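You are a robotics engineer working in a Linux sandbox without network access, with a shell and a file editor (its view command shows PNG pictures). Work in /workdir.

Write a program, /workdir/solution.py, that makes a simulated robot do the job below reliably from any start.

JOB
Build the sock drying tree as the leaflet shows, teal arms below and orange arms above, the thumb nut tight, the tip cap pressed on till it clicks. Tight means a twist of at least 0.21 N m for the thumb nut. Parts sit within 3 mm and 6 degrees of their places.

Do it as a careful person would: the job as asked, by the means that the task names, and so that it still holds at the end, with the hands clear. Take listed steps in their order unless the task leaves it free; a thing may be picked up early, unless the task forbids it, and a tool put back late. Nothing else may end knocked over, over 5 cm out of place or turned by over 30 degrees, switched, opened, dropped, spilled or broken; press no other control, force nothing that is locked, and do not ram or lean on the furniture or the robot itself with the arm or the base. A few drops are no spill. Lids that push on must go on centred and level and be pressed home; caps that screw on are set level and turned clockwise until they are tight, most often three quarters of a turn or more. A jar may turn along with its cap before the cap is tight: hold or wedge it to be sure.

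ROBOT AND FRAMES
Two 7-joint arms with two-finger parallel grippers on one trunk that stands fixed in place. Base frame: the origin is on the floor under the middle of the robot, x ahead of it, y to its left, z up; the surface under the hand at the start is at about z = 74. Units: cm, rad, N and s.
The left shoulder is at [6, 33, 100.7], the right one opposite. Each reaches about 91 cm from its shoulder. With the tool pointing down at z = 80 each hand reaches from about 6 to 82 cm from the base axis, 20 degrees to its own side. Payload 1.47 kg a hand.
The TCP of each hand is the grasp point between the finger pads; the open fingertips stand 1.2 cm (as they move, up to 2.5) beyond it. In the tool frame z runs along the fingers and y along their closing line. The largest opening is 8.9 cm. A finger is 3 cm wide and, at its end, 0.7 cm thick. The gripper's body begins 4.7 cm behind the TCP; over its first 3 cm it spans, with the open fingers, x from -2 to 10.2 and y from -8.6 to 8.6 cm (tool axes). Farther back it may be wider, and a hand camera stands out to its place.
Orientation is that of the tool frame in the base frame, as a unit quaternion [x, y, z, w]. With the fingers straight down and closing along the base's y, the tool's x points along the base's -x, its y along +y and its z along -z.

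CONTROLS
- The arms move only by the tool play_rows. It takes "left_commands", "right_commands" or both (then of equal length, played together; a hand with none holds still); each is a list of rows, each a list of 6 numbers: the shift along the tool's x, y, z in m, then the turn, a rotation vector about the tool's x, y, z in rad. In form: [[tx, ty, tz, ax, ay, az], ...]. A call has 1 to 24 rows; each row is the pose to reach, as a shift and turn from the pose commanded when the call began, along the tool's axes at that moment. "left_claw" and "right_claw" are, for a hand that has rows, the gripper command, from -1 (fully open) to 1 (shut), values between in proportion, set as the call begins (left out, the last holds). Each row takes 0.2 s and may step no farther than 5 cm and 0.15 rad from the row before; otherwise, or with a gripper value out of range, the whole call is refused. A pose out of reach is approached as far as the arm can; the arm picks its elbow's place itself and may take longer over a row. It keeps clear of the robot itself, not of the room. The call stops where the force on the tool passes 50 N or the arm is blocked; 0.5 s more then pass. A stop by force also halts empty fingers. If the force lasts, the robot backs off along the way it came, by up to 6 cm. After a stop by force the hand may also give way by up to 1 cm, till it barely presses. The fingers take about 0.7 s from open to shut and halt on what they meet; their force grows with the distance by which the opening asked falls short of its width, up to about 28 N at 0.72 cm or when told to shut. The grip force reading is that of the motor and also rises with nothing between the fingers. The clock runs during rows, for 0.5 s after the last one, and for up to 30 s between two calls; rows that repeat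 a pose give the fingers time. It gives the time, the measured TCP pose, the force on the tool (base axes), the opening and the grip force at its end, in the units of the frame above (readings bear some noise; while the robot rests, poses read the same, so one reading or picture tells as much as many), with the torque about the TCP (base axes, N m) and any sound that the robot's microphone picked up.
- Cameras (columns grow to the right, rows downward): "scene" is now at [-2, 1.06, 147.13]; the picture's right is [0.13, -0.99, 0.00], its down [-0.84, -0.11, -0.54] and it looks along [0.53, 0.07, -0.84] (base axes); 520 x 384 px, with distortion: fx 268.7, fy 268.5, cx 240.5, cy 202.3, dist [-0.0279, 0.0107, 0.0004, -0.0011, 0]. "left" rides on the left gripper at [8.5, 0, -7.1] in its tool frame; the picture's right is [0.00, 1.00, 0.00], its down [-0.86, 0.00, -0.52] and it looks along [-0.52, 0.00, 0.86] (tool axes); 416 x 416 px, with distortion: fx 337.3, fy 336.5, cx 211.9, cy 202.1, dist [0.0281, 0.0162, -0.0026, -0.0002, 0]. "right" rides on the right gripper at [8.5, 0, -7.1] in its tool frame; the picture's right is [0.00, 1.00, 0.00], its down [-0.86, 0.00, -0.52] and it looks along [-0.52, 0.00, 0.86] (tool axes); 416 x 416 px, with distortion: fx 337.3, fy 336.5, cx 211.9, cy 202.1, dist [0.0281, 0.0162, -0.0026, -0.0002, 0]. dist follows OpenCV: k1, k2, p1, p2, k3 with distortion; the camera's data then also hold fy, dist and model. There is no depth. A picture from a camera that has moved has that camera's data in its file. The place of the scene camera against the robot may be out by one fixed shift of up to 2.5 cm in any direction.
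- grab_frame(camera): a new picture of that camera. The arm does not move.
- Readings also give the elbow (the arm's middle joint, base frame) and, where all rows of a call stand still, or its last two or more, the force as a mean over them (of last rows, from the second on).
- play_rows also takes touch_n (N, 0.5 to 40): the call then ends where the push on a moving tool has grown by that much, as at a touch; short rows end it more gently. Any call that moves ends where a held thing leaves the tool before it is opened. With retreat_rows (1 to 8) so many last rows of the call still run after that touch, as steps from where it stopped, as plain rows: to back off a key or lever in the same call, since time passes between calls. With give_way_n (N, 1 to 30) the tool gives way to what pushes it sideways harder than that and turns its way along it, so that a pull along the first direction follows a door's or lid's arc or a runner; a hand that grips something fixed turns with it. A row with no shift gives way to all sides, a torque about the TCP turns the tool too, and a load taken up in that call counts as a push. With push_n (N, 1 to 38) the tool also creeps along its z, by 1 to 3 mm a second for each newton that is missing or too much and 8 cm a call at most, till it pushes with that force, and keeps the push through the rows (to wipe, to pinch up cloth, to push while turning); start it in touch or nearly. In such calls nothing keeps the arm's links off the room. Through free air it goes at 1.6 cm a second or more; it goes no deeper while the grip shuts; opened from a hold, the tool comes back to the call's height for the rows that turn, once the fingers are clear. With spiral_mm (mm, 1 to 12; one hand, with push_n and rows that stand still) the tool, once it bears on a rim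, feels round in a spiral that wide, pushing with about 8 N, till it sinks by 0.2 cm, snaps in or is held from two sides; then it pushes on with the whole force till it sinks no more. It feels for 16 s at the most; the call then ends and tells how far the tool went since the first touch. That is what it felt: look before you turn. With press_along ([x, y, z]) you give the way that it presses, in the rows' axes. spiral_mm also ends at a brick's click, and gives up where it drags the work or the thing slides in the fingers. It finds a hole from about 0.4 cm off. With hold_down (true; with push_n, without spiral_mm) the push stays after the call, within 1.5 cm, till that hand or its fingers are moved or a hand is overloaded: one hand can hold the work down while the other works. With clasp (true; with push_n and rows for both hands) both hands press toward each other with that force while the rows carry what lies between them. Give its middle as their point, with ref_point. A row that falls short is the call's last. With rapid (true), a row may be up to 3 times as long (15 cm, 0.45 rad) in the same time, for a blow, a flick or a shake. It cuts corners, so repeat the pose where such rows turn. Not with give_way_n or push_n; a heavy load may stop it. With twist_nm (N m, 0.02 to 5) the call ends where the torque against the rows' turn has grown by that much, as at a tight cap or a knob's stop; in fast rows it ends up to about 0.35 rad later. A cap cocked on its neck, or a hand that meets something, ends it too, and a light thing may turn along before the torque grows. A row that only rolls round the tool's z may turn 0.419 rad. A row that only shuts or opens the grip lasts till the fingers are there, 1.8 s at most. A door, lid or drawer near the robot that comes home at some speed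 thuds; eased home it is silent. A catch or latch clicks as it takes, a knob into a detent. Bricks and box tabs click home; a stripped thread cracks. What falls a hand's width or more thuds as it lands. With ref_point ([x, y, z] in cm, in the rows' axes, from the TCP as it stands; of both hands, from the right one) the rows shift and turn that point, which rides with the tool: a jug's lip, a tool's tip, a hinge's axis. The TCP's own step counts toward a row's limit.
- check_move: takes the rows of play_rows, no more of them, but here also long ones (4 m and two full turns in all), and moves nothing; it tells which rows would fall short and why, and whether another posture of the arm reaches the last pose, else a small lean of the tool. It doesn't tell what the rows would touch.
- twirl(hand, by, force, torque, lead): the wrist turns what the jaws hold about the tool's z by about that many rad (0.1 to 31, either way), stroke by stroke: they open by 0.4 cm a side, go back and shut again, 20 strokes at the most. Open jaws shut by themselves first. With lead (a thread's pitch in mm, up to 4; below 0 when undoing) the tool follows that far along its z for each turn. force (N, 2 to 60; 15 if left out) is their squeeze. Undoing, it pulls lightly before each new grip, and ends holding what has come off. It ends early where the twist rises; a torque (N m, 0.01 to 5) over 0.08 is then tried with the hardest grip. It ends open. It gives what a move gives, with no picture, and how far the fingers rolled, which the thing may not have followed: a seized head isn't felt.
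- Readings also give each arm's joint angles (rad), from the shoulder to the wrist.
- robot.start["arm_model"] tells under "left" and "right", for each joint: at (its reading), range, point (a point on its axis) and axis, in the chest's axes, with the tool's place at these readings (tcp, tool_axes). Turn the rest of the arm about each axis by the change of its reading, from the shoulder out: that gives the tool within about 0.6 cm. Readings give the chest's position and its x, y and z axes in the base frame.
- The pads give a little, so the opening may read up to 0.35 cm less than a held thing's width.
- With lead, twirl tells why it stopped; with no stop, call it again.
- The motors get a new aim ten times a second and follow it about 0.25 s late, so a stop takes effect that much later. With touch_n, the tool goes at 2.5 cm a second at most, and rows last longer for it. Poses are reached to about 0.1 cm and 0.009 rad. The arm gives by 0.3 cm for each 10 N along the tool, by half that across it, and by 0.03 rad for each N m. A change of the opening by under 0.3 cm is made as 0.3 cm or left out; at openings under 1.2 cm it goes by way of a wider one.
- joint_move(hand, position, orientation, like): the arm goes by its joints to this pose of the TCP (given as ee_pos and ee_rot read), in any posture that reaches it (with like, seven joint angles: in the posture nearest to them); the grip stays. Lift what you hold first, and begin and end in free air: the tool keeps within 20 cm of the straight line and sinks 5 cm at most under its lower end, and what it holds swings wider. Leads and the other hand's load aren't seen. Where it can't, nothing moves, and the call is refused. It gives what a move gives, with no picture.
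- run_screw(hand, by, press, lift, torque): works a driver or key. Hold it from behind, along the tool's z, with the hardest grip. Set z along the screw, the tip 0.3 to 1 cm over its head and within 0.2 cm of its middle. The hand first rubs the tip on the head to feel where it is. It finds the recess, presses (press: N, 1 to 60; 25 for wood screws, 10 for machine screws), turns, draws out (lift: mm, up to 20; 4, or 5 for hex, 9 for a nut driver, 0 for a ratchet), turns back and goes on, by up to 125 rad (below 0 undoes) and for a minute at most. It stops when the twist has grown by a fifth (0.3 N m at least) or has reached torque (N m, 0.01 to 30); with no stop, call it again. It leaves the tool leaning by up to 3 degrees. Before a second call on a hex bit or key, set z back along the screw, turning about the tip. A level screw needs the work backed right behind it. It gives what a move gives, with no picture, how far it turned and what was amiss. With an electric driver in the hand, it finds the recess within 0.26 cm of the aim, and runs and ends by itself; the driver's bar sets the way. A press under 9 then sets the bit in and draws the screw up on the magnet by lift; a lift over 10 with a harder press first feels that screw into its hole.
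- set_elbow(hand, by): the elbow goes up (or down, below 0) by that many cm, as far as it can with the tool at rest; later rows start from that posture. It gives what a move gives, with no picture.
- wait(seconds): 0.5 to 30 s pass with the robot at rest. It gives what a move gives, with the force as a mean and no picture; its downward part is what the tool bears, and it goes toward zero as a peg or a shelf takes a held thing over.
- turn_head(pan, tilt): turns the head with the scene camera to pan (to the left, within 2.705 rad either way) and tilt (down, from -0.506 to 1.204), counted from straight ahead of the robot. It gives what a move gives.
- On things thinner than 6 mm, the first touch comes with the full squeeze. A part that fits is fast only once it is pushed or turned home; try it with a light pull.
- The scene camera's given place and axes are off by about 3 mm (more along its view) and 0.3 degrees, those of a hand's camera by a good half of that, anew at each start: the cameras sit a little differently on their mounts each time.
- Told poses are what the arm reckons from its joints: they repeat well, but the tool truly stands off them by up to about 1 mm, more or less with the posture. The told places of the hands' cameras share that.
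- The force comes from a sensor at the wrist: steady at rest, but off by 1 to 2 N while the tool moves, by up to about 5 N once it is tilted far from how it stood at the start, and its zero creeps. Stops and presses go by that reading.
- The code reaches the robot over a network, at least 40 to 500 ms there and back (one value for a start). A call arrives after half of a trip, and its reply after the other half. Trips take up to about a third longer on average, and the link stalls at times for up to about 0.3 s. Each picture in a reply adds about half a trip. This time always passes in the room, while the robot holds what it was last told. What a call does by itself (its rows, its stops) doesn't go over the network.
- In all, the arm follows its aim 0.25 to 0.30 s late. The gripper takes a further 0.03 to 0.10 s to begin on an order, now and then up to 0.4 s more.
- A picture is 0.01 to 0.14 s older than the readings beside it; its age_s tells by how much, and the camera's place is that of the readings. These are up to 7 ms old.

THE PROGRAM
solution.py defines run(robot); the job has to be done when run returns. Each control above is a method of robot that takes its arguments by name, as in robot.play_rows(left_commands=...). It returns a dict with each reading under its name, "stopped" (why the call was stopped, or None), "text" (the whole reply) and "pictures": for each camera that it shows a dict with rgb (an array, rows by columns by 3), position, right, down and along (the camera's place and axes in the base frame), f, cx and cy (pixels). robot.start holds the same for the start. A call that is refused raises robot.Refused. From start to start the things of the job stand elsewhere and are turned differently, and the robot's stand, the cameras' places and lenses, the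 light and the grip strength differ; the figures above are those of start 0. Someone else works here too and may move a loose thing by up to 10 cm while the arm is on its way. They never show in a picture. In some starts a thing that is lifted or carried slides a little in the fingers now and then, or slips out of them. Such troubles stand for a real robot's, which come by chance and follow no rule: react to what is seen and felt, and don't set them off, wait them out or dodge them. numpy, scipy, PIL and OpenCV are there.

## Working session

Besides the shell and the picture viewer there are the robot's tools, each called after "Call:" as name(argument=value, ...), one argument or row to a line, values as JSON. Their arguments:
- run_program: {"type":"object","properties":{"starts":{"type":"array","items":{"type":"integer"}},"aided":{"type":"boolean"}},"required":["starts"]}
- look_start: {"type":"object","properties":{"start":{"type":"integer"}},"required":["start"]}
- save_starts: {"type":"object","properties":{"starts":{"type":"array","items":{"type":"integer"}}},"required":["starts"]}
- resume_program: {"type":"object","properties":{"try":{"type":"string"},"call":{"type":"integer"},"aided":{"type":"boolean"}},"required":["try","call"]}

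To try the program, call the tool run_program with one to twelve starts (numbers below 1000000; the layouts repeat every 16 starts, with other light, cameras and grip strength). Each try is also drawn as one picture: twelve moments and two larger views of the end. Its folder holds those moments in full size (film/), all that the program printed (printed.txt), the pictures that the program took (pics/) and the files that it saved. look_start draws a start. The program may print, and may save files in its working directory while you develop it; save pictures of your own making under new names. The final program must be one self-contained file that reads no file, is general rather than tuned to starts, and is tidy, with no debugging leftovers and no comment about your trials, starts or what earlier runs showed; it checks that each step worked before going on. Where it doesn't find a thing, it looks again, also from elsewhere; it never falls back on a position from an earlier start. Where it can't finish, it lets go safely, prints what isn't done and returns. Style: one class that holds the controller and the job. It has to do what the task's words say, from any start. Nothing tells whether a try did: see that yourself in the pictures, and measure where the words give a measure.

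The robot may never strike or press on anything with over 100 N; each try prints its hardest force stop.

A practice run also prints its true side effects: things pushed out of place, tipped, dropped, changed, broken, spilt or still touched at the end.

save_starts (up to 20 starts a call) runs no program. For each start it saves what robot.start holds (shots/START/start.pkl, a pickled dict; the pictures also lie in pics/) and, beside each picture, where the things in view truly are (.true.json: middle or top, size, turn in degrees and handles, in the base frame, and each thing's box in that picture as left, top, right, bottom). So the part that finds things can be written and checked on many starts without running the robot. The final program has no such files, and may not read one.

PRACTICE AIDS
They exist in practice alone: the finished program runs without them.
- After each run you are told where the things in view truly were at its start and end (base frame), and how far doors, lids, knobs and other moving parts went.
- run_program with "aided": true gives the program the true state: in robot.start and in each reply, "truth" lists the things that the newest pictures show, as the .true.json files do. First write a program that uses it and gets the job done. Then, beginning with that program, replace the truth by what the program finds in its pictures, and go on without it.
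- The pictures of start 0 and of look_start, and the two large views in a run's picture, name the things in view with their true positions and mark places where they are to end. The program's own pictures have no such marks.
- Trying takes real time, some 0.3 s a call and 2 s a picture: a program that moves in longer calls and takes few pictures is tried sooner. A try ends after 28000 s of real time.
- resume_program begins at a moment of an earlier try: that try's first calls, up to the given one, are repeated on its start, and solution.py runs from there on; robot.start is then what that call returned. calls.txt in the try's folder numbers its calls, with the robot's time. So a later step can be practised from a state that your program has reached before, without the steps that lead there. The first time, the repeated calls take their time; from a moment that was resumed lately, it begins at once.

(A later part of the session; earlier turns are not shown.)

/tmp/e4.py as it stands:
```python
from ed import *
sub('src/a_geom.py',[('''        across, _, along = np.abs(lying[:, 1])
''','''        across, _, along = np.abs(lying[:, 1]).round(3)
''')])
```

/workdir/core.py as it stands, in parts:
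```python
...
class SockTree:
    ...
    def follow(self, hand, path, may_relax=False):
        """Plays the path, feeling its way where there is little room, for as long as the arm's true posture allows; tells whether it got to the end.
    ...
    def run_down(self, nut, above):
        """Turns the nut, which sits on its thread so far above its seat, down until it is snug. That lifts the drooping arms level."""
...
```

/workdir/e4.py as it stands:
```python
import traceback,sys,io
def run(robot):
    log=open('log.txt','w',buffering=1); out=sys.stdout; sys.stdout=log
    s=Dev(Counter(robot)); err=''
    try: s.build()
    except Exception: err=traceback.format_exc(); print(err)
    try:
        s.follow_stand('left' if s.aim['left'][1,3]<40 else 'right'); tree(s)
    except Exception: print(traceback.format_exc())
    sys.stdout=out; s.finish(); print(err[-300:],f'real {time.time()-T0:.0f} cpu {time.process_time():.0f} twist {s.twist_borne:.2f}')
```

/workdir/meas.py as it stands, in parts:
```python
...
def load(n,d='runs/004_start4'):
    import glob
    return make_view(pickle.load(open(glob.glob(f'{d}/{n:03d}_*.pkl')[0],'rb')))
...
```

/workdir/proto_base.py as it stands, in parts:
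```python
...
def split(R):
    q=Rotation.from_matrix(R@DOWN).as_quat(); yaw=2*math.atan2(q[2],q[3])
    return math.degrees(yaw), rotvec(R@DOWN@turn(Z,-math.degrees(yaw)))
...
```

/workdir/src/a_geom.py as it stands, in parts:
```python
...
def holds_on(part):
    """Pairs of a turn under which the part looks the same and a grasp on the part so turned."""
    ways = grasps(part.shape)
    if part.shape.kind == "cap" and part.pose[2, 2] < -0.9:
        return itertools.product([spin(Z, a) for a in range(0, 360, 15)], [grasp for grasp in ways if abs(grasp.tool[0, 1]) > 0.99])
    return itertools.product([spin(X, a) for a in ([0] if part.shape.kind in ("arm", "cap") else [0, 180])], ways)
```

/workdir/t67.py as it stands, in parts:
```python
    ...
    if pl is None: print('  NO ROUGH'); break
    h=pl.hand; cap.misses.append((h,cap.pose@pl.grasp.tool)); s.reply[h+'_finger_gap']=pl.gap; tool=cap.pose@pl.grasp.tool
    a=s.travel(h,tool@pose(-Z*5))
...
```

```bash
cd /workdir; sed -i 's/    h=pl.hand; cap.misses/    h=pl.hand; cap.pose=cap.pose@pl.flip; cap.misses/' t67.py
(timeout 400 python3 -u t67.py 043_start90 0 8 > o1.txt & timeout 400 python3 -u t67.py 043_start84 1 8 > o2.txt; wait); cat o1.txt o2.txt | grep -v joint_move
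```

```text
at [-7.94 15.07  1.07]
  rough left 10.0 toolz [-0.46 -0.54 -0.71] True rest [ 8.03 31.13  1.61] [ 0.71 -0.71  0.  ] toolz [ 0.5  -0.5  -0.71] 4
  fit left 5.0 55
at [ -7.45 -22.95   1.07]
  rough left 15.9 toolz [-0.03  0.26 -0.97] True rest [ 8.03 31.13  1.61] [ 0. -1.  0.] toolz [-0.   -0.97 -0.26] 4
  fit left 5.7 32
at [ 7.77 20.64  1.07]
  rough left 7.5 toolz [-0.1   0.24 -0.97] True rest [ 8.03 31.13  1.61] [ 0. -1.  0.] toolz [-0.   -0.97 -0.26] 4
  fit left 5.1 30
at [-14.06  11.48   1.07]
  no travel
  no travel
  rough left 10.8 toolz [-0.47 -0.53 -0.71] True rest [ 2.03 25.13  1.61] [-1.  0.  0.] toolz [-0.71  0.   -0.71] 4
  fit right 7.1 224
at [9.17 2.07 1.07]
  NO ROUGH
at [ -3.16 -23.58   1.07]
  rough left 10.5 toolz [ 0.    0.26 -0.97] True rest [ 8.03 31.13  1.61] [ 0. -1.  0.] toolz [-0.   -0.97 -0.26] 4
  fit left 5.7 20
at [-4.26 24.86  1.07]
  rough left 7.8 toolz [-0.2  -0.16 -0.97] True rest [ 8.03 31.13  1.61] [ 0. -1.  0.] toolz [-0.   -0.97 -0.26] 4
  fit left 5.1 28
at [ -4.11 -18.25   1.07]
at [-0.67 22.52  1.07]
  rough left 7.3 toolz [ 0.03 -0.26 -0.97] True rest [ 7.95 30.98  1.61] [ 0. -1.  0.] toolz [-0.   -0.97 -0.26] 4
  fit left 5.1 9
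at [11.56 -9.41  1.07]
  rough right 8.0 toolz [-0.25 -0.08 -0.97] True rest [  1.95 -33.02   1.61] [0.71 0.71 0.  ] toolz [ 0.68  0.68 -0.26] 4
  fit right 5.1 47
at [-14.23  12.68   1.07]
  rough left 7.6 toolz [-0.23 -0.12 -0.97] True rest [ 7.95 30.98  1.61] [ 0. -1.  0.] toolz [-0.   -0.97 -0.26] 4
  fit left 5.1 52
at [-5.77 14.42  1.07]
  rough left 7.4 toolz [ 0.02 -0.26 -0.97] True rest [ 7.95 30.98  1.61] [ 0. -1.  0.] toolz [-0.   -0.97 -0.26] 4
  fit left 5.1 23
at [ -2.3  -18.3    1.07]
  rough right 22.2 toolz [ 0.  0. -1.] True rest [-12.05 -15.02   1.3 ] [ 0.  0. -1.] toolz [ 0.  0. -1.] 4
   come near {'at': array([ 36.16, -15.27,  82.72])}
  rough right 8.3 toolz [-0.25  0.07 -0.97] True rest [-12.05 -15.02   1.61] [ 0.71 -0.71  0.  ] toolz [ 0.68 -0.68 -0.26] 4
  fit right 5.4 87
at [ -9.3  -11.88   1.07]
  rough right 8.1 toolz [-0.    0.26 -0.97] True rest [-12.05 -15.02   1.61] [ 0.71 -0.71  0.  ] toolz [ 0.68 -0.68 -0.26] 4
  fit right 5.1 57
at [11.93 11.24  1.07]
  rough left 6.8 toolz [-0.13  0.22 -0.97] True rest [ 9.95 30.98  1.61] [ 0. -1.  0.] toolz [-0.   -0.97 -0.26] 4
  fit left 5.1 26
at [ -7.25 -16.97   1.07]
  rough right 8.1 toolz [ 0.2  -0.17 -0.97] False rest [-12.05 -15.02   1.61] [ 0.71 -0.71  0.  ] toolz [ 0.68 -0.68 -0.26] 4
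  fit right 5.1 22
```

```bash
cd /workdir; cp -r src src_bak10
python3 mk.py e4.py
```

```text
(no output)
```

Call:
run_program(
  starts=[90,26,81,17,83,88,89,91,92,96,86,87],
  aided=true,
)

```text
start 90: the program ran to its end; ended at 1939 s after 957 calls; force stops 0; side effects: none; picture: runs/046_start90/film.png
truly, at the start (base frame, cm): long spacer middle [55.4, 20.9, 77.7], turned 79.0 degrees; teal hub middle [38.8, 41.3, 76.0], turned 80.0 degrees; teal clip arm middle [27.3, 28.3, 77.5], turned 90.0 degrees; teal clip arm middle [31.8, 28.3, 77.5], turned 90.0 degrees; teal clip arm middle [52.2, 39.3, 76.9], turned 99.0 degrees; teal clip arm middle [40.8, 28.3, 77.5], turned 90.0 degrees; lock disc middle [49.3, 27.7, 76.3], turned -90.0 degrees; short spacer middle [57.0, -2.0, 75.4], turned 88.0 degrees; orange hub middle [45.0, -37.5, 75.6], turned 171.0 degrees; orange clip arm middle [36.5, -19.8, 77.5], turned -96.0 degrees; orange clip arm middle [56.5, -28.8, 75.7], turned -106.0 degrees; orange clip arm middle [36.0, -35.3, 76.8], turned -130.0 degrees; orange clip arm middle [27.3, -21.2, 77.5], turned 93.0 degrees; lock disc middle [49.3, -21.3, 76.3], turned -90.0 degrees; thumb nut middle [23.0, 0.0, 75.4], turned 146.0 degrees; yellow tip cap middle [28.4, 10.5, 76.2], turned -122.0 degrees
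truly, at the end (base frame, cm): long spacer middle [39.8, 3.2, 81.9], turned 171.0 degrees; teal hub middle [39.8, 3.2, 86.5], turned 90.0 degrees; teal clip arm middle [31.7, 3.1, 86.4], turned -180.0 degrees; teal clip arm middle [39.8, 11.2, 86.4], turned 90.0 degrees; teal clip arm middle [39.8, -4.9, 86.4], turned -90.0 degrees; teal clip arm middle [47.9, 3.1, 86.4], turned -1.0 degrees; lock disc middle [39.8, 3.2, 96.6], turned -98.0 degrees; short spacer middle [39.9, 3.2, 91.3], turned -77.0 degrees; orange hub middle [39.8, 3.1, 94.6], turned -91.0 degrees; orange clip arm middle [44.5, 7.7, 94.5], turned 44.0 degrees; orange clip arm middle [35.1, -1.4, 94.5], turned -136.0 degrees; orange clip arm middle [44.4, -1.6, 94.5], turned -46.0 degrees; orange clip arm middle [35.2, 7.8, 94.5], turned 135.0 degrees; lock disc middle [39.8, 3.2, 88.5], turned 73.0 degrees; thumb nut middle [39.8, 3.2, 97.6], turned -126.0 degrees; yellow tip cap middle [39.8, 3.2, 99.7], turned -172.0 degrees
The tree is built.
 real 2464 cpu 292 twist 0.29

start 26: the program ran to its end; ended at 1880 s after 888 calls; force stops 0; side effects: none; picture: runs/046_start26/film.png
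truly, at the start (base frame, cm): long spacer middle [55.4, 20.9, 77.7], turned 79.0 degrees; teal hub middle [38.8, 41.3, 76.0], turned 80.0 degrees; teal clip arm middle [27.3, 28.3, 77.5], turned 90.0 degrees; teal clip arm middle [31.8, 28.3, 77.5], turned 90.0 degrees; teal clip arm middle [52.2, 39.3, 76.9], turned 99.0 degrees; teal clip arm middle [40.8, 28.3, 77.5], turned 90.0 degrees; lock disc middle [49.3, 27.7, 76.3], turned -90.0 degrees; short spacer middle [57.0, -2.0, 75.4], turned 88.0 degrees; orange hub middle [45.0, -37.5, 75.6], turned 171.0 degrees; orange clip arm middle [36.5, -19.8, 77.5], turned -96.0 degrees; orange clip arm middle [56.5, -28.8, 75.7], turned -106.0 degrees; orange clip arm middle [36.0, -35.3, 76.8], turned -130.0 degrees; orange clip arm middle [27.3, -21.2, 77.5], turned 93.0 degrees; lock disc middle [49.3, -21.3, 76.3], turned -90.0 degrees; thumb nut middle [23.0, 0.0, 75.4], turned 146.0 degrees; yellow tip cap middle [28.4, 10.5, 76.2], turned -122.0 degrees
truly, at the end (base frame, cm): long spacer middle [39.7, 3.2, 81.9], turned 157.0 degrees; teal hub middle [39.6, 3.2, 86.5], turned 88.0 degrees; teal clip arm middle [31.5, 3.4, 86.4], turned 179.0 degrees; teal clip arm middle [39.8, 11.3, 86.4], turned 88.0 degrees; teal clip arm middle [39.4, -4.9, 86.4], turned -92.0 degrees; teal clip arm middle [47.7, 3.0, 86.4], turned -1.0 degrees; lock disc middle [39.6, 3.3, 88.5], turned -2.0 degrees; short spacer middle [39.6, 3.3, 91.3], turned -17.0 degrees; orange hub middle [39.6, 3.2, 94.6], turned 0.0 degrees; orange clip arm middle [44.3, 7.9, 94.5], turned 44.0 degrees; orange clip arm middle [34.9, -1.4, 94.5], turned -135.0 degrees; orange clip arm middle [44.2, -1.4, 94.5], turned -45.0 degrees; orange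 clip arm middle [35.0, 7.9, 94.5], turned 134.0 degrees; lock disc middle [39.7, 3.3, 96.6], turned -26.0 degrees; thumb nut middle [39.6, 3.2, 97.6], turned 166.0 degrees; yellow tip cap middle [39.6, 3.2, 99.7], turned 113.0 degrees
The tree is built.
 real 2540 cpu 251 twist 0.34

start 81: the program ran to its end; ended at 1536 s after 801 calls; force stops 0; side effects: none; picture: runs/046_start81/film.png
truly, at the start (base frame, cm): long spacer middle [57.7, 17.5, 75.4], turned 91.0 degrees; teal hub middle [53.4, 49.2, 75.5], turned 172.0 degrees; teal clip arm middle [27.3, 33.3, 77.5], turned 90.0 degrees; teal clip arm middle [31.8, 33.3, 77.5], turned 90.0 degrees; teal clip arm middle [36.3, 33.3, 77.5], turned 90.0 degrees; teal clip arm middle [44.3, 37.7, 76.9], turned 91.0 degrees; lock disc middle [49.3, 32.7, 76.3], turned -90.0 degrees; short spacer middle [46.0, -5.6, 77.7], turned 6.0 degrees; orange hub middle [30.7, -25.8, 76.0], turned -24.0 degrees; orange clip arm middle [27.3, -15.3, 77.5], turned -90.0 degrees; orange clip arm middle [38.5, -16.1, 76.9], turned -26.0 degrees; orange clip arm middle [48.8, -34.4, 75.7], turned 59.0 degrees; orange clip arm middle [48.3, -24.4, 76.9], turned 137.0 degrees; lock disc middle [49.3, -16.3, 76.3], turned -90.0 degrees; thumb nut middle [30.9, -6.3, 75.9], turned 50.0 degrees; yellow tip cap middle [40.0, -8.3, 76.2], turned 135.0 degrees
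truly, at the end (base frame, cm): long spacer middle [39.8, 8.2, 81.9], turned 105.0 degrees; teal hub middle [39.8, 8.2, 86.5], turned -90.0 degrees; teal clip arm middle [31.7, 8.2, 86.4], turned -179.0 degrees; teal clip arm middle [39.7, 16.3, 86.5], turned 90.0 degrees; teal clip arm middle [47.8, 8.2, 86.4], turned 0.0 degrees; teal clip arm middle [39.8, 0.2, 86.4], turned -90.0 degrees; lock disc middle [39.9, 8.3, 96.6], turned -101.0 degrees; short spacer middle [39.7, 8.2, 91.3], turned -98.0 degrees; orange hub middle [39.8, 8.2, 94.6], turned 90.0 degrees; orange clip arm middle [44.4, 3.5, 94.5], turned -45.0 degrees; orange clip arm middle [35.1, 3.6, 94.5], turned -136.0 degrees; orange clip arm middle [44.5, 12.8, 94.5], turned 44.0 degrees; orange clip arm middle [35.3, 13.0, 94.5], turned 132.0 degrees; lock disc middle [39.7, 8.2, 88.5], turned 55.0 degrees; thumb nut middle [39.8, 8.2, 97.6], turned -83.0 degrees; yellow tip cap middle [39.8, 8.2, 99.7], turned -145.0 degrees
The tree is built.
 real 2421 cpu 385 twist 0.30

start 17: the program ran to its end; ended at 1876 s after 848 calls; force stops 0; side effects: none; picture: runs/046_start17/film.png
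truly, at the start (base frame, cm): long spacer middle [57.7, 17.5, 75.4], turned 91.0 degrees; teal hub middle [53.4, 49.2, 75.5], turned 172.0 degrees; teal clip arm middle [27.3, 33.3, 77.5], turned 90.0 degrees; teal clip arm middle [31.8, 33.3, 77.5], turned 90.0 degrees; teal clip arm middle [36.3, 33.3, 77.5], turned 90.0 degrees; teal clip arm middle [44.4, 37.6, 76.9], turned 91.0 degrees; lock disc middle [49.3, 32.7, 76.3], turned -90.0 degrees; short spacer middle [46.0, -5.6, 77.7], turned 6.0 degrees; orange hub middle [30.7, -25.8, 76.0], turned -24.0 degrees; orange clip arm middle [27.3, -15.4, 77.5], turned -90.0 degrees; orange clip arm middle [38.5, -16.1, 76.9], turned -26.0 degrees; orange clip arm middle [48.8, -34.4, 75.7], turned 59.0 degrees; orange clip arm middle [48.3, -24.4, 76.9], turned 137.0 degrees; lock disc middle [49.3, -16.3, 76.3], turned -90.0 degrees; thumb nut middle [30.9, -6.3, 75.9], turned 50.0 degrees; yellow tip cap middle [40.0, -8.3, 76.2], turned 135.0 degrees
truly, at the end (base frame, cm): long spacer middle [39.8, 8.2, 81.9], turned 106.0 degrees; teal hub middle [39.7, 8.2, 86.5], turned 91.0 degrees; teal clip arm middle [31.7, 8.2, 86.4], turned 180.0 degrees; teal clip arm middle [39.7, 16.3, 86.5], turned 90.0 degrees; teal clip arm middle [47.8, 8.2, 86.4], turned 0.0 degrees; teal clip arm middle [39.8, 0.1, 86.4], turned -90.0 degrees; lock disc middle [39.9, 8.3, 96.5], turned -102.0 degrees; short spacer middle [39.7, 8.1, 91.3], turned -97.0 degrees; orange hub middle [39.8, 8.2, 94.6], turned 89.0 degrees; orange clip arm middle [44.4, 3.5, 94.5], turned -46.0 degrees; orange clip arm middle [35.1, 3.7, 94.5], turned -136.0 degrees; orange clip arm middle [44.6, 12.7, 94.5], turned 44.0 degrees; orange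 clip arm middle [35.3, 12.9, 94.5], turned 134.0 degrees; lock disc middle [39.7, 8.2, 88.5], turned 60.0 degrees; thumb nut middle [39.8, 8.2, 97.5], turned -99.0 degrees; yellow tip cap middle [39.8, 8.2, 99.7], turned -74.0 degrees
The tree is built.
 real 2505 cpu 271 twist 0.29

start 83: the program ran to its end; ended at 2347 s after 1059 calls; force stops 0; side effects: none; picture: runs/046_start83/film.png
truly, at the start (base frame, cm): long spacer middle [61.1, 5.4, 77.7], turned -167.0 degrees; teal hub middle [35.3, 45.1, 76.0], turned 27.0 degrees; teal clip arm middle [32.3, 33.3, 77.5], turned 90.0 degrees; teal clip arm middle [36.8, 33.3, 77.5], turned 90.0 degrees; teal clip arm middle [51.5, 48.0, 76.6], turned 107.0 degrees; teal clip arm middle [45.8, 33.3, 77.5], turned 90.0 degrees; lock disc middle [54.3, 32.7, 76.3], turned -90.0 degrees; short spacer middle [51.8, -7.3, 77.7], turned 126.0 degrees; orange hub middle [54.0, -29.1, 76.0], turned -111.0 degrees; orange clip arm middle [35.0, -26.2, 76.9], turned 41.0 degrees; orange clip arm middle [34.1, -18.6, 76.9], turned -177.0 degrees; orange clip arm middle [47.1, -22.3, 76.9], turned 0.0 degrees; orange clip arm middle [45.8, -15.3, 77.5], turned -90.0 degrees; lock disc middle [54.3, -16.3, 76.3], turned -90.0 degrees; thumb nut middle [42.8, -3.3, 75.9], turned 171.0 degrees; yellow tip cap middle [30.9, 13.0, 76.2], turned 49.0 degrees
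truly, at the end (base frame, cm): long spacer middle [44.9, 8.3, 81.9], turned -34.0 degrees; teal hub middle [44.8, 8.2, 86.5], turned 0.0 degrees; teal clip arm middle [44.8, 0.1, 86.4], turned -90.0 degrees; teal clip arm middle [44.8, 16.3, 86.4], turned 90.0 degrees; teal clip arm middle [36.7, 8.3, 86.4], turned 179.0 degrees; teal clip arm middle [52.9, 8.2, 86.4], turned 0.0 degrees; lock disc middle [44.8, 8.2, 96.6], turned -85.0 degrees; short spacer middle [44.9, 8.3, 91.3], turned 93.0 degrees; orange hub middle [44.9, 8.2, 94.6], turned -90.0 degrees; orange clip arm middle [40.2, 3.6, 94.5], turned -135.0 degrees; orange clip arm middle [40.2, 12.9, 94.5], turned 135.0 degrees; orange clip arm middle [49.4, 3.5, 94.5], turned -47.0 degrees; orange clip arm middle [49.5, 12.9, 94.5], turned 45.0 degrees; lock disc middle [44.8, 8.3, 88.5], turned -124.0 degrees; thumb nut middle [44.8, 8.2, 97.6], turned 140.0 degrees; yellow tip cap middle [44.8, 8.2, 99.7], turned 34.0 degrees
The tree is built.
 real 2890 cpu 314 twist 0.32

start 88: the program ran to its end; ended at 1790 s after 886 calls; force stops 0; side effects: none; picture: runs/046_start88/film.png
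truly, at the start (base frame, cm): long spacer middle [56.0, 19.1, 77.7], turned 140.0 degrees; teal hub middle [49.3, 36.7, 76.0], turned -90.0 degrees; teal clip arm middle [55.8, 30.2, 75.7], turned -102.0 degrees; teal clip arm middle [31.8, 28.3, 77.5], turned 90.0 degrees; teal clip arm middle [37.5, 47.1, 74.5], turned -169.0 degrees; teal clip arm middle [53.6, 45.0, 75.7], turned -162.0 degrees; lock disc middle [49.3, 27.7, 76.3], turned -90.0 degrees; short spacer middle [57.1, -6.4, 75.4], turned 97.0 degrees; orange hub middle [56.2, -33.4, 75.5], turned 119.0 degrees; orange clip arm middle [27.1, -21.5, 77.5], turned 89.0 degrees; orange clip arm middle [31.8, -20.4, 77.5], turned -90.0 degrees; orange clip arm middle [38.7, -33.3, 76.9], turned 157.0 degrees; orange clip arm middle [35.2, -21.8, 77.5], turned 77.0 degrees; lock disc middle [49.3, -21.3, 76.3], turned -90.0 degrees; thumb nut middle [30.3, 18.6, 75.9], turned -17.0 degrees; yellow tip cap middle [24.2, -11.8, 76.2], turned -123.0 degrees
truly, at the end (base frame, cm): long spacer middle [39.8, 3.0, 81.9], turned -126.0 degrees; teal hub middle [39.8, 3.0, 86.5], turned -1.0 degrees; teal clip arm middle [39.6, -5.0, 86.4], turned -92.0 degrees; teal clip arm middle [39.8, 11.1, 86.4], turned 89.0 degrees; teal clip arm middle [47.8, 2.9, 86.5], turned -1.0 degrees; teal clip arm middle [31.7, 3.2, 86.4], turned 179.0 degrees; lock disc middle [39.8, 3.0, 96.6], turned 169.0 degrees; short spacer middle [39.8, 3.0, 91.3], turned 6.0 degrees; orange hub middle [39.7, 3.1, 94.6], turned 180.0 degrees; orange clip arm middle [35.3, 7.9, 94.5], turned 131.0 degrees; orange clip arm middle [35.0, -1.5, 94.5], turned -136.0 degrees; orange clip arm middle [44.5, 7.5, 94.5], turned 42.0 degrees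; orange clip arm middle [44.3, -1.7, 94.5], turned -46.0 degrees; lock disc middle [39.8, 3.0, 88.5], turned -47.0 degrees; thumb nut middle [39.7, 3.1, 97.6], turned -144.0 degrees; yellow tip cap middle [39.7, 3.1, 99.7], turned -109.0 degrees
The tree is built.
 real 2547 cpu 371 twist 0.34

start 89: the program ran to its end; ended at 1526 s after 824 calls; force stops 0; side effects: none; picture: runs/046_start89/film.png
truly, at the start (base frame, cm): long spacer middle [67.3, -9.2, 77.7], turned 179.0 degrees; teal hub middle [59.5, 40.4, 76.0], turned -5.0 degrees; teal clip arm middle [37.8, 28.3, 77.5], turned 111.0 degrees; teal clip arm middle [47.6, 41.1, 76.9], turned 148.0 degrees; teal clip arm middle [65.4, 43.8, 75.7], turned 90.0 degrees; teal clip arm middle [50.8, 28.3, 77.5], turned 90.0 degrees; lock disc middle [59.3, 27.7, 76.3], turned -90.0 degrees; short spacer middle [62.9, 11.9, 77.7], turned -99.0 degrees; orange hub middle [61.4, -28.5, 76.0], turned 8.0 degrees; orange clip arm middle [37.3, -20.3, 77.5], turned -90.0 degrees; orange clip arm middle [41.8, -20.3, 77.5], turned -90.0 degrees; orange clip arm middle [48.6, -28.0, 76.9], turned 170.0 degrees; orange clip arm middle [60.9, -39.7, 75.7], turned 5.0 degrees; lock disc middle [59.3, -21.3, 76.3], turned -90.0 degrees; thumb nut middle [35.6, -1.1, 75.9], turned 120.0 degrees; yellow tip cap middle [40.7, -11.1, 76.2], turned -76.0 degrees
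truly, at the end (base frame, cm): long spacer middle [49.9, 3.2, 81.9], turned 164.0 degrees; teal hub middle [49.8, 3.2, 86.5], turned 0.0 degrees; teal clip arm middle [49.7, -4.8, 86.4], turned -90.0 degrees; teal clip arm middle [49.8, 11.3, 86.4], turned 90.0 degrees; teal clip arm middle [41.7, 3.2, 86.4], turned -180.0 degrees; teal clip arm middle [57.8, 3.2, 86.4], turned 0.0 degrees; lock disc middle [49.8, 3.2, 88.5], turned 16.0 degrees; short spacer middle [49.8, 3.1, 91.3], turned 127.0 degrees; orange hub middle [49.8, 3.2, 94.6], turned 1.0 degrees; orange clip arm middle [54.5, -1.4, 94.5], turned -44.0 degrees; orange clip arm middle [45.2, -1.5, 94.5], turned -135.0 degrees; orange clip arm middle [45.2, 7.8, 94.5], turned 135.0 degrees; orange clip arm middle [54.5, 7.8, 94.5], turned 45.0 degrees; lock disc middle [49.9, 3.2, 96.6], turned -24.0 degrees; thumb nut middle [49.8, 3.2, 97.6], turned -114.0 degrees; yellow tip cap middle [49.8, 3.2, 99.7], turned -149.0 degrees
The tree is built.
 real 2039 cpu 224 twist 0.30

start 91: the program ran to its end; ended at 1472 s after 837 calls; force stops 0; side effects: none; picture: runs/046_start91/film.png
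truly, at the start (base frame, cm): long spacer middle [62.2, 20.0, 78.9], turned -2.0 degrees; teal hub middle [64.7, 44.2, 75.7], turned 24.0 degrees; teal clip arm middle [37.3, 33.3, 77.5], turned 90.0 degrees; teal clip arm middle [59.0, 51.2, 75.7], turned -10.0 degrees; teal clip arm middle [43.0, 46.1, 76.9], turned -161.0 degrees; teal clip arm middle [50.8, 33.3, 77.5], turned 90.0 degrees; lock disc middle [59.3, 32.7, 76.3], turned -90.0 degrees; short spacer middle [67.1, -5.3, 75.4], turned -90.0 degrees; orange hub middle [64.2, -26.4, 75.9], turned 12.0 degrees; orange clip arm middle [57.1, -33.2, 75.7], turned 164.0 degrees; orange clip arm middle [41.8, -15.3, 77.5], turned -90.0 degrees; orange clip arm middle [46.3, -15.3, 77.5], turned -90.0 degrees; orange clip arm middle [45.5, -23.4, 76.9], turned 14.0 degrees; lock disc middle [59.3, -16.3, 76.3], turned -90.0 degrees; thumb nut middle [37.5, -5.8, 75.9], turned 2.0 degrees; yellow tip cap middle [35.3, 9.6, 76.2], turned 80.0 degrees
truly, at the end (base frame, cm): long spacer middle [49.8, 8.2, 81.9], turned 117.0 degrees; teal hub middle [49.8, 8.2, 86.5], turned -1.0 degrees; teal clip arm middle [49.8, 16.3, 86.4], turned 89.0 degrees; teal clip arm middle [49.7, 0.1, 86.4], turned -91.0 degrees; teal clip arm middle [41.7, 8.3, 86.4], turned 179.0 degrees; teal clip arm middle [57.9, 8.1, 86.4], turned -1.0 degrees; lock disc middle [49.8, 8.2, 88.5], turned 14.0 degrees; short spacer middle [49.8, 8.1, 91.3], turned -106.0 degrees; orange hub middle [49.8, 8.2, 94.6], turned -90.0 degrees; orange clip arm middle [45.1, 12.8, 94.5], turned 135.0 degrees; orange clip arm middle [54.4, 3.6, 94.5], turned -45.0 degrees; orange clip arm middle [45.1, 3.5, 94.5], turned -135.0 degrees; orange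 clip arm middle [54.4, 12.9, 94.5], turned 45.0 degrees; lock disc middle [49.8, 8.1, 96.6], turned -114.0 degrees; thumb nut middle [49.8, 8.2, 97.6], turned 11.0 degrees; yellow tip cap middle [49.8, 8.2, 99.7], turned 110.0 degrees
The tree is built.
 real 1945 cpu 193 twist 0.29

start 92: the program ran to its end; ended at 1579 s after 774 calls; force stops 0; side effects: none; picture: runs/046_start92/film.png
truly, at the start (base frame, cm): long spacer middle [60.7, 22.3, 77.7], turned -52.0 degrees; teal hub middle [60.6, 47.3, 75.5], turned 26.0 degrees; teal clip arm middle [31.3, 38.3, 77.5], turned -87.0 degrees; teal clip arm middle [36.8, 33.3, 77.5], turned 90.0 degrees; teal clip arm middle [41.3, 33.3, 77.5], turned 90.0 degrees; teal clip arm middle [46.0, 43.4, 76.9], turned -164.0 degrees; lock disc middle [54.3, 32.7, 76.3], turned -90.0 degrees; short spacer middle [57.5, -5.9, 77.7], turned 103.0 degrees; orange hub middle [44.9, -28.2, 76.0], turned -130.0 degrees; orange clip arm middle [36.6, -28.4, 76.9], turned 107.0 degrees; orange clip arm middle [31.7, -22.7, 77.3], turned -90.0 degrees; orange clip arm middle [48.0, -18.4, 75.7], turned -90.0 degrees; orange clip arm middle [62.0, -25.5, 75.7], turned -41.0 degrees; lock disc middle [54.3, -16.3, 76.3], turned -90.0 degrees; thumb nut middle [47.5, -7.0, 75.9], turned -60.0 degrees; yellow tip cap middle [39.6, -5.3, 76.2], turned 161.0 degrees
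truly, at the end (base frame, cm): long spacer middle [44.8, 8.2, 81.9], turned 45.0 degrees; teal hub middle [44.8, 8.2, 86.5], turned 0.0 degrees; teal clip arm middle [36.8, 8.2, 86.4], turned -180.0 degrees; teal clip arm middle [44.8, 16.2, 86.4], turned 90.0 degrees; teal clip arm middle [52.9, 8.2, 86.4], turned 0.0 degrees; teal clip arm middle [44.9, 0.1, 86.4], turned -90.0 degrees; lock disc middle [44.9, 8.3, 88.5], turned 13.0 degrees; short spacer middle [44.8, 8.3, 91.3], turned 59.0 degrees; orange hub middle [44.8, 8.2, 94.6], turned -90.0 degrees; orange clip arm middle [40.2, 3.5, 94.5], turned -135.0 degrees; orange clip arm middle [49.5, 3.5, 94.5], turned -45.0 degrees; orange clip arm middle [40.2, 12.9, 94.5], turned 135.0 degrees; orange clip arm middle [49.5, 12.8, 94.5], turned 45.0 degrees; lock disc middle [44.9, 8.2, 96.6], turned -114.0 degrees; thumb nut middle [44.8, 8.2, 97.6], turned 71.0 degrees; yellow tip cap middle [44.8, 8.2, 99.7], turned -155.0 degrees
The tree is built.
 real 2435 cpu 289 twist 0.30

start 96: the program ran to its end; ended at 1392 s after 732 calls; force stops 0; side effects: none; picture: runs/046_start96/film.png
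truly, at the start (base frame, cm): long spacer middle [50.8, 15.0, 78.9], turned -136.0 degrees; teal hub middle [53.6, 40.8, 76.0], turned 71.0 degrees; teal clip arm middle [31.3, 30.1, 77.3], turned -108.0 degrees; teal clip arm middle [36.8, 28.3, 77.5], turned 90.0 degrees; teal clip arm middle [43.7, 43.5, 76.6], turned 117.0 degrees; teal clip arm middle [45.8, 28.3, 77.5], turned 90.0 degrees; lock disc middle [54.3, 27.7, 76.3], turned -90.0 degrees; short spacer middle [57.1, 2.9, 77.7], turned -9.0 degrees; orange hub middle [57.5, -37.7, 75.5], turned 155.0 degrees; orange clip arm middle [32.3, -20.3, 77.5], turned -90.0 degrees; orange clip arm middle [36.5, -16.7, 77.4], turned -75.0 degrees; orange clip arm middle [38.8, -32.5, 76.9], turned -148.0 degrees; orange clip arm middle [43.0, -23.4, 77.2], turned -113.0 degrees; lock disc middle [54.3, -21.3, 76.3], turned -90.0 degrees; thumb nut middle [32.1, 17.7, 75.9], turned 95.0 degrees; yellow tip cap middle [32.2, 8.2, 76.2], turned 22.0 degrees
truly, at the end (base frame, cm): long spacer middle [44.8, 3.2, 81.9], turned -25.0 degrees; teal hub middle [44.8, 3.2, 86.5], turned 179.0 degrees; teal clip arm middle [36.7, 3.3, 86.4], turned 179.0 degrees; teal clip arm middle [44.9, 11.3, 86.4], turned 89.0 degrees; teal clip arm middle [44.7, -4.9, 86.4], turned -91.0 degrees; teal clip arm middle [52.9, 3.1, 86.4], turned -1.0 degrees; lock disc middle [44.8, 3.3, 88.5], turned -2.0 degrees; short spacer middle [44.8, 3.2, 91.3], turned -145.0 degrees; orange hub middle [44.8, 3.2, 94.6], turned -90.0 degrees; orange clip arm middle [40.1, 7.8, 94.5], turned 135.0 degrees; orange clip arm middle [40.2, -1.5, 94.5], turned -135.0 degrees; orange clip arm middle [49.4, 7.8, 94.5], turned 45.0 degrees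; orange clip arm middle [49.5, -1.4, 94.5], turned -45.0 degrees; lock disc middle [44.8, 3.2, 96.6], turned -116.0 degrees; thumb nut middle [44.8, 3.2, 97.6], turned 35.0 degrees; yellow tip cap middle [44.8, 3.2, 99.7], turned -38.0 degrees
The tree is built.
 real 1902 cpu 227 twist 0.28

start 86: the program ran to its end; ended at 1764 s after 807 calls; force stops 0; side effects: none; picture: runs/046_start86/film.png
truly, at the start (base frame, cm): long spacer middle [53.4, 20.9, 78.9], turned 151.0 degrees; teal hub middle [49.6, 40.0, 76.0], turned -93.0 degrees; teal clip arm middle [26.7, 34.0, 77.6], turned -80.0 degrees; teal clip arm middle [37.7, 37.8, 76.9], turned -179.0 degrees; teal clip arm middle [36.3, 28.3, 77.5], turned 90.0 degrees; teal clip arm middle [40.8, 28.3, 77.5], turned 90.0 degrees; lock disc middle [49.3, 27.7, 76.3], turned -90.0 degrees; short spacer middle [58.2, 0.3, 75.4], turned 96.0 degrees; orange hub middle [54.8, -35.6, 75.7], turned -124.0 degrees; orange clip arm middle [27.3, -20.4, 77.5], turned -90.0 degrees; orange clip arm middle [31.8, -20.4, 77.5], turned -90.0 degrees; orange clip arm middle [27.6, -31.1, 76.9], turned -150.0 degrees; orange clip arm middle [44.6, -18.5, 76.9], turned -90.0 degrees; lock disc middle [49.3, -21.3, 76.3], turned -90.0 degrees; thumb nut middle [26.8, 8.4, 75.9], turned 153.0 degrees; yellow tip cap middle [21.5, 22.2, 75.0], turned -107.0 degrees
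truly, at the end (base frame, cm): long spacer middle [39.9, 3.2, 81.9], turned -115.0 degrees; teal hub middle [39.8, 3.2, 86.5], turned 0.0 degrees; teal clip arm middle [31.7, 3.2, 86.4], turned 180.0 degrees; teal clip arm middle [39.8, -4.9, 86.4], turned -90.0 degrees; teal clip arm middle [39.8, 11.3, 86.4], turned 90.0 degrees; lock disc middle [39.8, 3.2, 88.5], turned -4.0 degrees; short spacer middle [39.8, 3.1, 91.3], turned -166.0 degrees; orange hub middle [39.8, 3.2, 94.6], turned -90.0 degrees; orange clip arm middle [44.5, 7.8, 94.5], turned 45.0 degrees; orange clip arm middle [44.5, -1.5, 94.5], turned -45.0 degrees; orange clip arm middle [35.2, 7.9, 94.5], turned 135.0 degrees; orange clip arm middle [35.2, -1.4, 94.5], turned -135.0 degrees; lock disc middle [39.8, 3.2, 96.6], turned -114.0 degrees; thumb nut middle [39.8, 3.2, 97.6], turned -49.0 degrees; yellow tip cap middle [39.8, 3.2, 99.7], turned 160.0 degrees
The tree is built.
 real 2411 cpu 271 twist 0.31

start 87: the program ran to its end; ended at 1697 s after 805 calls; force stops 0; side effects: none; picture: runs/046_start87/film.png
truly, at the start (base frame, cm): long spacer middle [60.6, 29.0, 77.7], turned -81.0 degrees; teal hub middle [50.5, 49.5, 75.5], turned 93.0 degrees; teal clip arm middle [62.1, 44.0, 75.1], turned 48.0 degrees; teal clip arm middle [36.8, 33.3, 77.5], turned 90.0 degrees; teal clip arm middle [41.3, 33.3, 77.5], turned 90.0 degrees; teal clip arm middle [45.8, 33.3, 77.5], turned 90.0 degrees; lock disc middle [54.3, 32.7, 76.3], turned -90.0 degrees; short spacer middle [58.2, 5.3, 77.7], turned -159.0 degrees; orange hub middle [61.1, -32.6, 74.8], turned -77.0 degrees; orange clip arm middle [36.7, -17.3, 77.5], turned 70.0 degrees; orange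 clip arm middle [44.4, -28.8, 76.9], turned 74.0 degrees; orange clip arm middle [60.9, -13.4, 75.7], turned -101.0 degrees; orange clip arm middle [57.4, -25.8, 76.9], turned 180.0 degrees; lock disc middle [54.3, -16.3, 76.3], turned -90.0 degrees; thumb nut middle [28.0, 34.0, 75.5], turned 132.0 degrees; yellow tip cap middle [30.3, 8.9, 76.2], turned -51.0 degrees
truly, at the end (base frame, cm): long spacer middle [44.9, 8.2, 81.9], turned 16.0 degrees; teal hub middle [44.8, 8.3, 86.5], turned 180.0 degrees; teal clip arm middle [52.9, 8.3, 86.4], turned 0.0 degrees; teal clip arm middle [36.7, 8.4, 86.4], turned 180.0 degrees; teal clip arm middle [44.7, 0.3, 86.4], turned -90.0 degrees; teal clip arm middle [44.8, 16.4, 86.4], turned 90.0 degrees; lock disc middle [44.9, 8.3, 88.5], turned 14.0 degrees; short spacer middle [44.9, 8.3, 91.3], turned 19.0 degrees; orange hub middle [44.8, 8.3, 94.6], turned 90.0 degrees; orange clip arm middle [49.5, 12.9, 94.5], turned 45.0 degrees; orange clip arm middle [40.1, 12.9, 94.5], turned 135.0 degrees; orange clip arm middle [40.2, 3.6, 94.5], turned -135.0 degrees; orange clip arm middle [49.5, 3.6, 94.5], turned -45.0 degrees; lock disc middle [44.8, 8.3, 96.6], turned -25.0 degrees; thumb nut middle [44.8, 8.3, 97.6], turned 25.0 degrees; yellow tip cap middle [44.8, 8.3, 99.7], turned -50.0 degrees
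The tree is built.
 real 2387 cpu 289 twist 0.29
```

```bash
cd /workdir; cat t57.py; for r in 90 26 81 17 83 88 89 91 92 96 86 87; do echo "--- $r"; grep -h "PLAY\|LEAN\|follow ended\|dropped\|true up\|close failed\|wrong width\|not there\|Traceback" runs/046_start$r/log.txt | cut -c1-200; done
```

```text
# truth yaws of fitted arms over time
from data import *
import sys
for f in sorted(glob.glob(f'runs/{sys.argv[1]}/*.pkl'))[int(sys.argv[2]):]:
    p=pickle.load(open(f,'rb'))
    if p['stand'] is None: continue
    S=p['stand'][:3,3]
    A=' '.join(f"{t['name'][0]}{t['yaw']:.0f}/{t['tilt']}" for t in p['truth'] if 'arm' in t['name'] and t['centre'][2]>84 and np.linalg.norm(np.array(t['centre'])[:2]-S[:2])<10)
    B=' '.join(f"{t['name'].split()[-1]} {t['yaw']:.0f}" for t in p['truth'] if any(w in t['name'] for w in ('hub','foot','nut','board')))
    print(f.split('/')[-1][:5],p['t'],p['fitted'],S[:2],A,'|',B)
--- 90
 1437/200 follow ended left=25 joints=[-0.24 -0.67 0.06 2.16 0 1.61 -2.25] tight=False why=None at=[33.52 37.99 113.01]
--- 26
--- 81
 1737/334 follow ended left=18 joints=[-0.33 -0.42 0.18 1.86 0.25 1.54 -0.51] tight=False why=None at=[43.84 32.03 118.66]
--- 17
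 604/83 not there match=0.00 count=31 filled=1.00 seen=0.00
 1689/220 follow ended left=26 joints=[-0.27 -0.29 0.17 1.83 0.19 1.46 -0.53] tight=False why=None at=[48.01 31.86 115.72]
--- 83
 1683/215 follow ended left=11 joints=[0.41 -0.38 -0.27 2 -0.12 1.5 -0.97] tight=False why=None at=[43.08 -31.31 110.93]
   PLAY failed left 614 short [ 28.93 -19.3   79.35] gap 1.52
 1726/216 wrong width gap=1.52
 1732/216 close failed error=[0.01 -0.42 -0.02 0.74 0.05 0.33] force=[0.3 -0.6 0.3] stop=None
   PLAY failed right 704 stopped in row 13 (right hand): the held thing left the tool; the commanded pose is now the measured one [37.01  3.4  99.23] gap 0.0
 1912/231 follow ended left=0 joints=[0.7 0.07 0.29 1.89 -0.28 1.28 -1.14] tight=False why=ight hand): the held thing left the tool; the commanded pose is now th at=[37.01 3.4 99.23]
 1914/231 dropped name=orange arm at=[37.9 1.41 98.07]
 2610/283 follow ended left=4 joints=[0.52 -0.45 -0.53 1.93 -0.24 1.6 -1.99] tight=False why=None at=[41.65 -40.34 113.41]
--- 88
 585/82 follow ended left=15 joints=[-0.22 0.13 0.57 2.25 0.5 0.55 1.32] tight=False why=None at=[53.46 11.57 89.28]
   PLAY failed right 561 stopped in row 19 (right hand): the held thing left the tool; the commanded pose is now the measured one [ 47.55 -13.78 104.67] gap 0.0
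 1424/189 follow ended left=8 joints=[-0.14 -0.1 0.56 1.92 0.03 1.3 -1.23] tight=False why=ight hand): the held thing left the tool; the commanded pose is now th at=[47.55 -13.78 104.67]
 1425/189 dropped name=orange arm at=[47.38 -16.33 104.68]
 1466/195 close failed error=[-0.01 -0.04 -0.52 -1.38 -0.07 -0.01] force=[-1 0.3 2.1] stop=ight hand): the force on the tool changed by as much as was asked; the
 1500/204 close failed error=[-0.03 -0.15 -0.07 -0.25 -0.13 -0.03] force=[-0.5 0.6 0.1] stop=ight hand): the force on the tool changed by as much as was asked; the
   PLAY failed right 620 stopped in row 5 (right hand): the held thing left the tool; the commanded pose is now the measured one [ 46.94 -19.29  83.35] gap 0.0
 1535/213 dropped name=orange arm at=[46.94 -19.29 83.35]
--- 89
 819/111 close failed error=[-0 0 -0.32 0.17 0.19 -0.2] force=[-0.4 -0.6 0.7] stop=eft hand): the force on the tool changed by as much as was asked; the 
--- 91
 1441/167 wrong width gap=0.00
 1442/167 close failed error=[0.02 0.01 0.03 0.25 -0.13 -0.33] force=[-1.1 0.1 0.1] stop=None
--- 92
   PLAY failed right 397 stopped in row 1 (right hand): the held thing left the tool; the commanded pose is now the measured one [ 45.31 -28.22  82.98] gap 0.0
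 1161/170 follow ended left=0 joints=[-0.02 0.16 0.13 2.24 -0.01 1 0.05] tight=False why=ght hand): the held thing left the tool; the commanded pose is now the at=[45.31 -28.22 82.98]
 1162/170 dropped name=orange hub at=[45.31 -28.23 82.31]
--- 96
--- 86
--- 87
 761/136 not there match=0.27 count=86 filled=0.52 seen=4.70
```

```bash
cd /workdir; cat > t69.py <<'E'
# when did the foot / board move?
from data import *
import sys
for run in sys.argv[1:]:
  last={}; prev=None
  for f in sorted(glob.glob(f'runs/{run}/*.pkl')):
    p=pickle.load(open(f,'rb'))
    for t in p['truth']:
        if any(w in t['name'] for w in ('foot','board')):
            v=(t['centre'][:2],t['yaw']); n=t['name'].split()[-1]
            if n in last and v!=last[n][0]: print(run,f.split('/')[-1][:5],'t',last[n][1],'->',p['t'],'fitted',p['fitted'],n,last[n][0],'->',v)
            last[n]=(v,p['t'])
  print(run,last)
E
python3 t69.py $(ls runs | grep ^046)
```

```text
046_start17 {}
046_start26 {}
046_start81 {}
046_start83 {}
046_start86 {}
046_start87 {}
046_start88 {}
046_start89 {}
046_start90 {}
046_start91 {}
046_start92 {}
046_start96 {}
```

```bash
cd /workdir; cat > t69.py <<'E'
# when did the foot move? (teal hub centre/yaw, teal arms' yaw)
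from data import *
import sys
for run in sys.argv[1:]:
  last=None
  for f in sorted(glob.glob(f'runs/{run}/*.pkl')):
    p=pickle.load(open(f,'rb'))
    for t in p['truth']:
        if 'teal hub' in t['name'] and p['fitted']>=2:
            v=(t['centre'][:2],t['yaw'])
            if v!=last: print(run,f.split('/')[-1][:5],p['t'],'fitted',p['fitted'],'held',p['held'] and p['held'][0],v,p['stand'][:2,3])
            last=v
E
python3 t69.py 046_start26 046_start88; sed -n '/== 15/,$p' runs/046_start26/log.txt | grep -v "turned\|twists\|slow travel\| arm match" | cut -c1-150
```

```text
046_start26 031_r 264.3 fitted 2 held None ([39.8, 3.3], 89.0) [39.64  3.24]
046_start26 049_l 539.9 fitted 2 held None ([39.8, 3.2], 90.0) [39.62  3.25]
046_start26 067_l 782.6 fitted 5 held None ([39.8, 3.2], 88.0) [39.62  3.21]
046_start26 070_l 823.5 fitted 6 held None ([39.8, 3.2], 90.0) [39.56  3.26]
046_start26 135_l 1741.5 fitted 15 held None ([39.6, 3.2], 88.0) [39.51  3.32]
046_start88 031_l 250.9 fitted 2 held None ([39.8, 3.1], -1.0) [39.74  3.11]
046_start88 038_r 358.1 fitted 2 held None ([39.7, 3.1], 0.0) [39.73  3.11]
046_start88 050_l 492.5 fitted 4 held None ([39.8, 3.2], 0.0) [39.7   3.08]
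046_start88 068_l 625.3 fitted 5 held None ([39.7, 3.1], 1.0) [39.62  3.06]
046_start88 071_l 659.6 fitted 6 held None ([39.7, 3.1], 0.0) [39.72  3.09]
046_start88 087_r 818.4 fitted 8 held None ([39.8, 3.1], 0.0) [39.72  3.1 ]
046_start88 147_r 1671.8 fitted 15 held None ([39.7, 3.0], -1.0) [39.69  3.04]
046_start88 156_l 1772.0 fitted 16 held None ([39.8, 3.0], -1.0) [39.72  2.98]
== 15 t=1698.3 calls=799
 2271/234 stand match=0.84 count=339 shift=[0 -0.01 -0.01]
 2273/236 sides errors=[-0.12 -0.02 -0.11 -0.01 -0.05 0.05 -0.01 0.04]
 2345/237 stand match=0.82 count=337 shift=[-0.15 -0.03 -0.01]
 2362/243 pick name=tip cap hand=right at=[27.57 16.48 76.26] grasp=[0 0 1.9] tilt=0 cost=3.24
 2399/245 grip views=1 match=0.71 count=17 change=[0.03 -0.03 0.05 0.01 -0.18 -0]
 2399/245 stand match=0.83 count=180 shift=[0.18 -0.07 0.01]
 2405/245 touch caught=1.20 depth=1.55 first=1.05
 2441/245 spiral got=[0.06 -0.11 -1.67] why=ght hand): it sank and bears again, or is held from two sides; the com
 2447/245 sink got=[0.05 -0.13 -1.49] force=[0.3 0.1 -0.1]
 2453/245 stand match=0.86 count=148 shift=[-0 0.03 0.02]
 2453/245 confirm step=[-0.02 0.01 0.08 -0.09 -0.15 0] match=0.90 count=31 filled=0.82
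    tip cap [39.56  3.26 99.92] yaw -136.2 tilt 0.2 | truth ([39.6, 3.2, 99.8], 113.0, 0)
== 16 t=1825.1 calls=860
 2459/245 stand match=0.80 count=273 shift=[-0.04 0.03 0.02]
 2485/248 push force=[-0.6 -2 12] at=[39.52 3.27 103.28] clicks=0
 2498/248 push force=[-0.5 -2.1 20.4] at=[39.51 3.26 103.27] clicks=0
   heard: snap 874
 2509/248 push force=[-1 -2.7 28.4] at=[39.46 3.2 103.17] clicks=1
 2526/248 stand match=0.85 count=130 shift=[0.05 -0.02 0.02]
 2526/248 confirm step=[-0.03 0.03 0.01 0.23 -0.69 -0] match=0.97 count=31 filled=0.86
 2535/250 follow match=0.76 step=[-0.01 0.02 -0.03 -0 -0 0]
   long spacer [ 0.16 -0.07 81.9 ] 157.0 0
   teal hub [ 0.06 -0.07 86.5 ] 88.0 0
   teal clip arm [-8.04  0.13 86.4 ] 179.0 0
   teal clip arm [ 0.26  8.03 86.4 ] 88.0 0
   teal clip arm [-0.14 -8.17 86.4 ] -92.0 1
   teal clip arm [ 8.16 -0.27 86.4 ] -1.0 0
   lock disc [ 0.06  0.03 88.5 ] -2.0 0
   short spacer [ 0.06  0.03 91.3 ] -17.0 180
   orange hub [ 0.06 -0.07 94.6 ] 0.0 0
   orange clip arm [ 4.76  4.63 94.5 ] 44.0 0
   orange clip arm [-4.64 -4.67 94.5 ] -135.0 0
   orange clip arm [ 4.66 -4.67 94.5 ] -45.0 0
   orange clip arm [-4.54  4.63 94.5 ] 134.0 0
   lock disc [ 0.16  0.03 96.6 ] -26.0 0
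   thumb nut [ 0.06 -0.07 97.6 ] 166.0 0
   yellow tip cap [ 0.06 -0.07 99.7 ] 113.0 0
```

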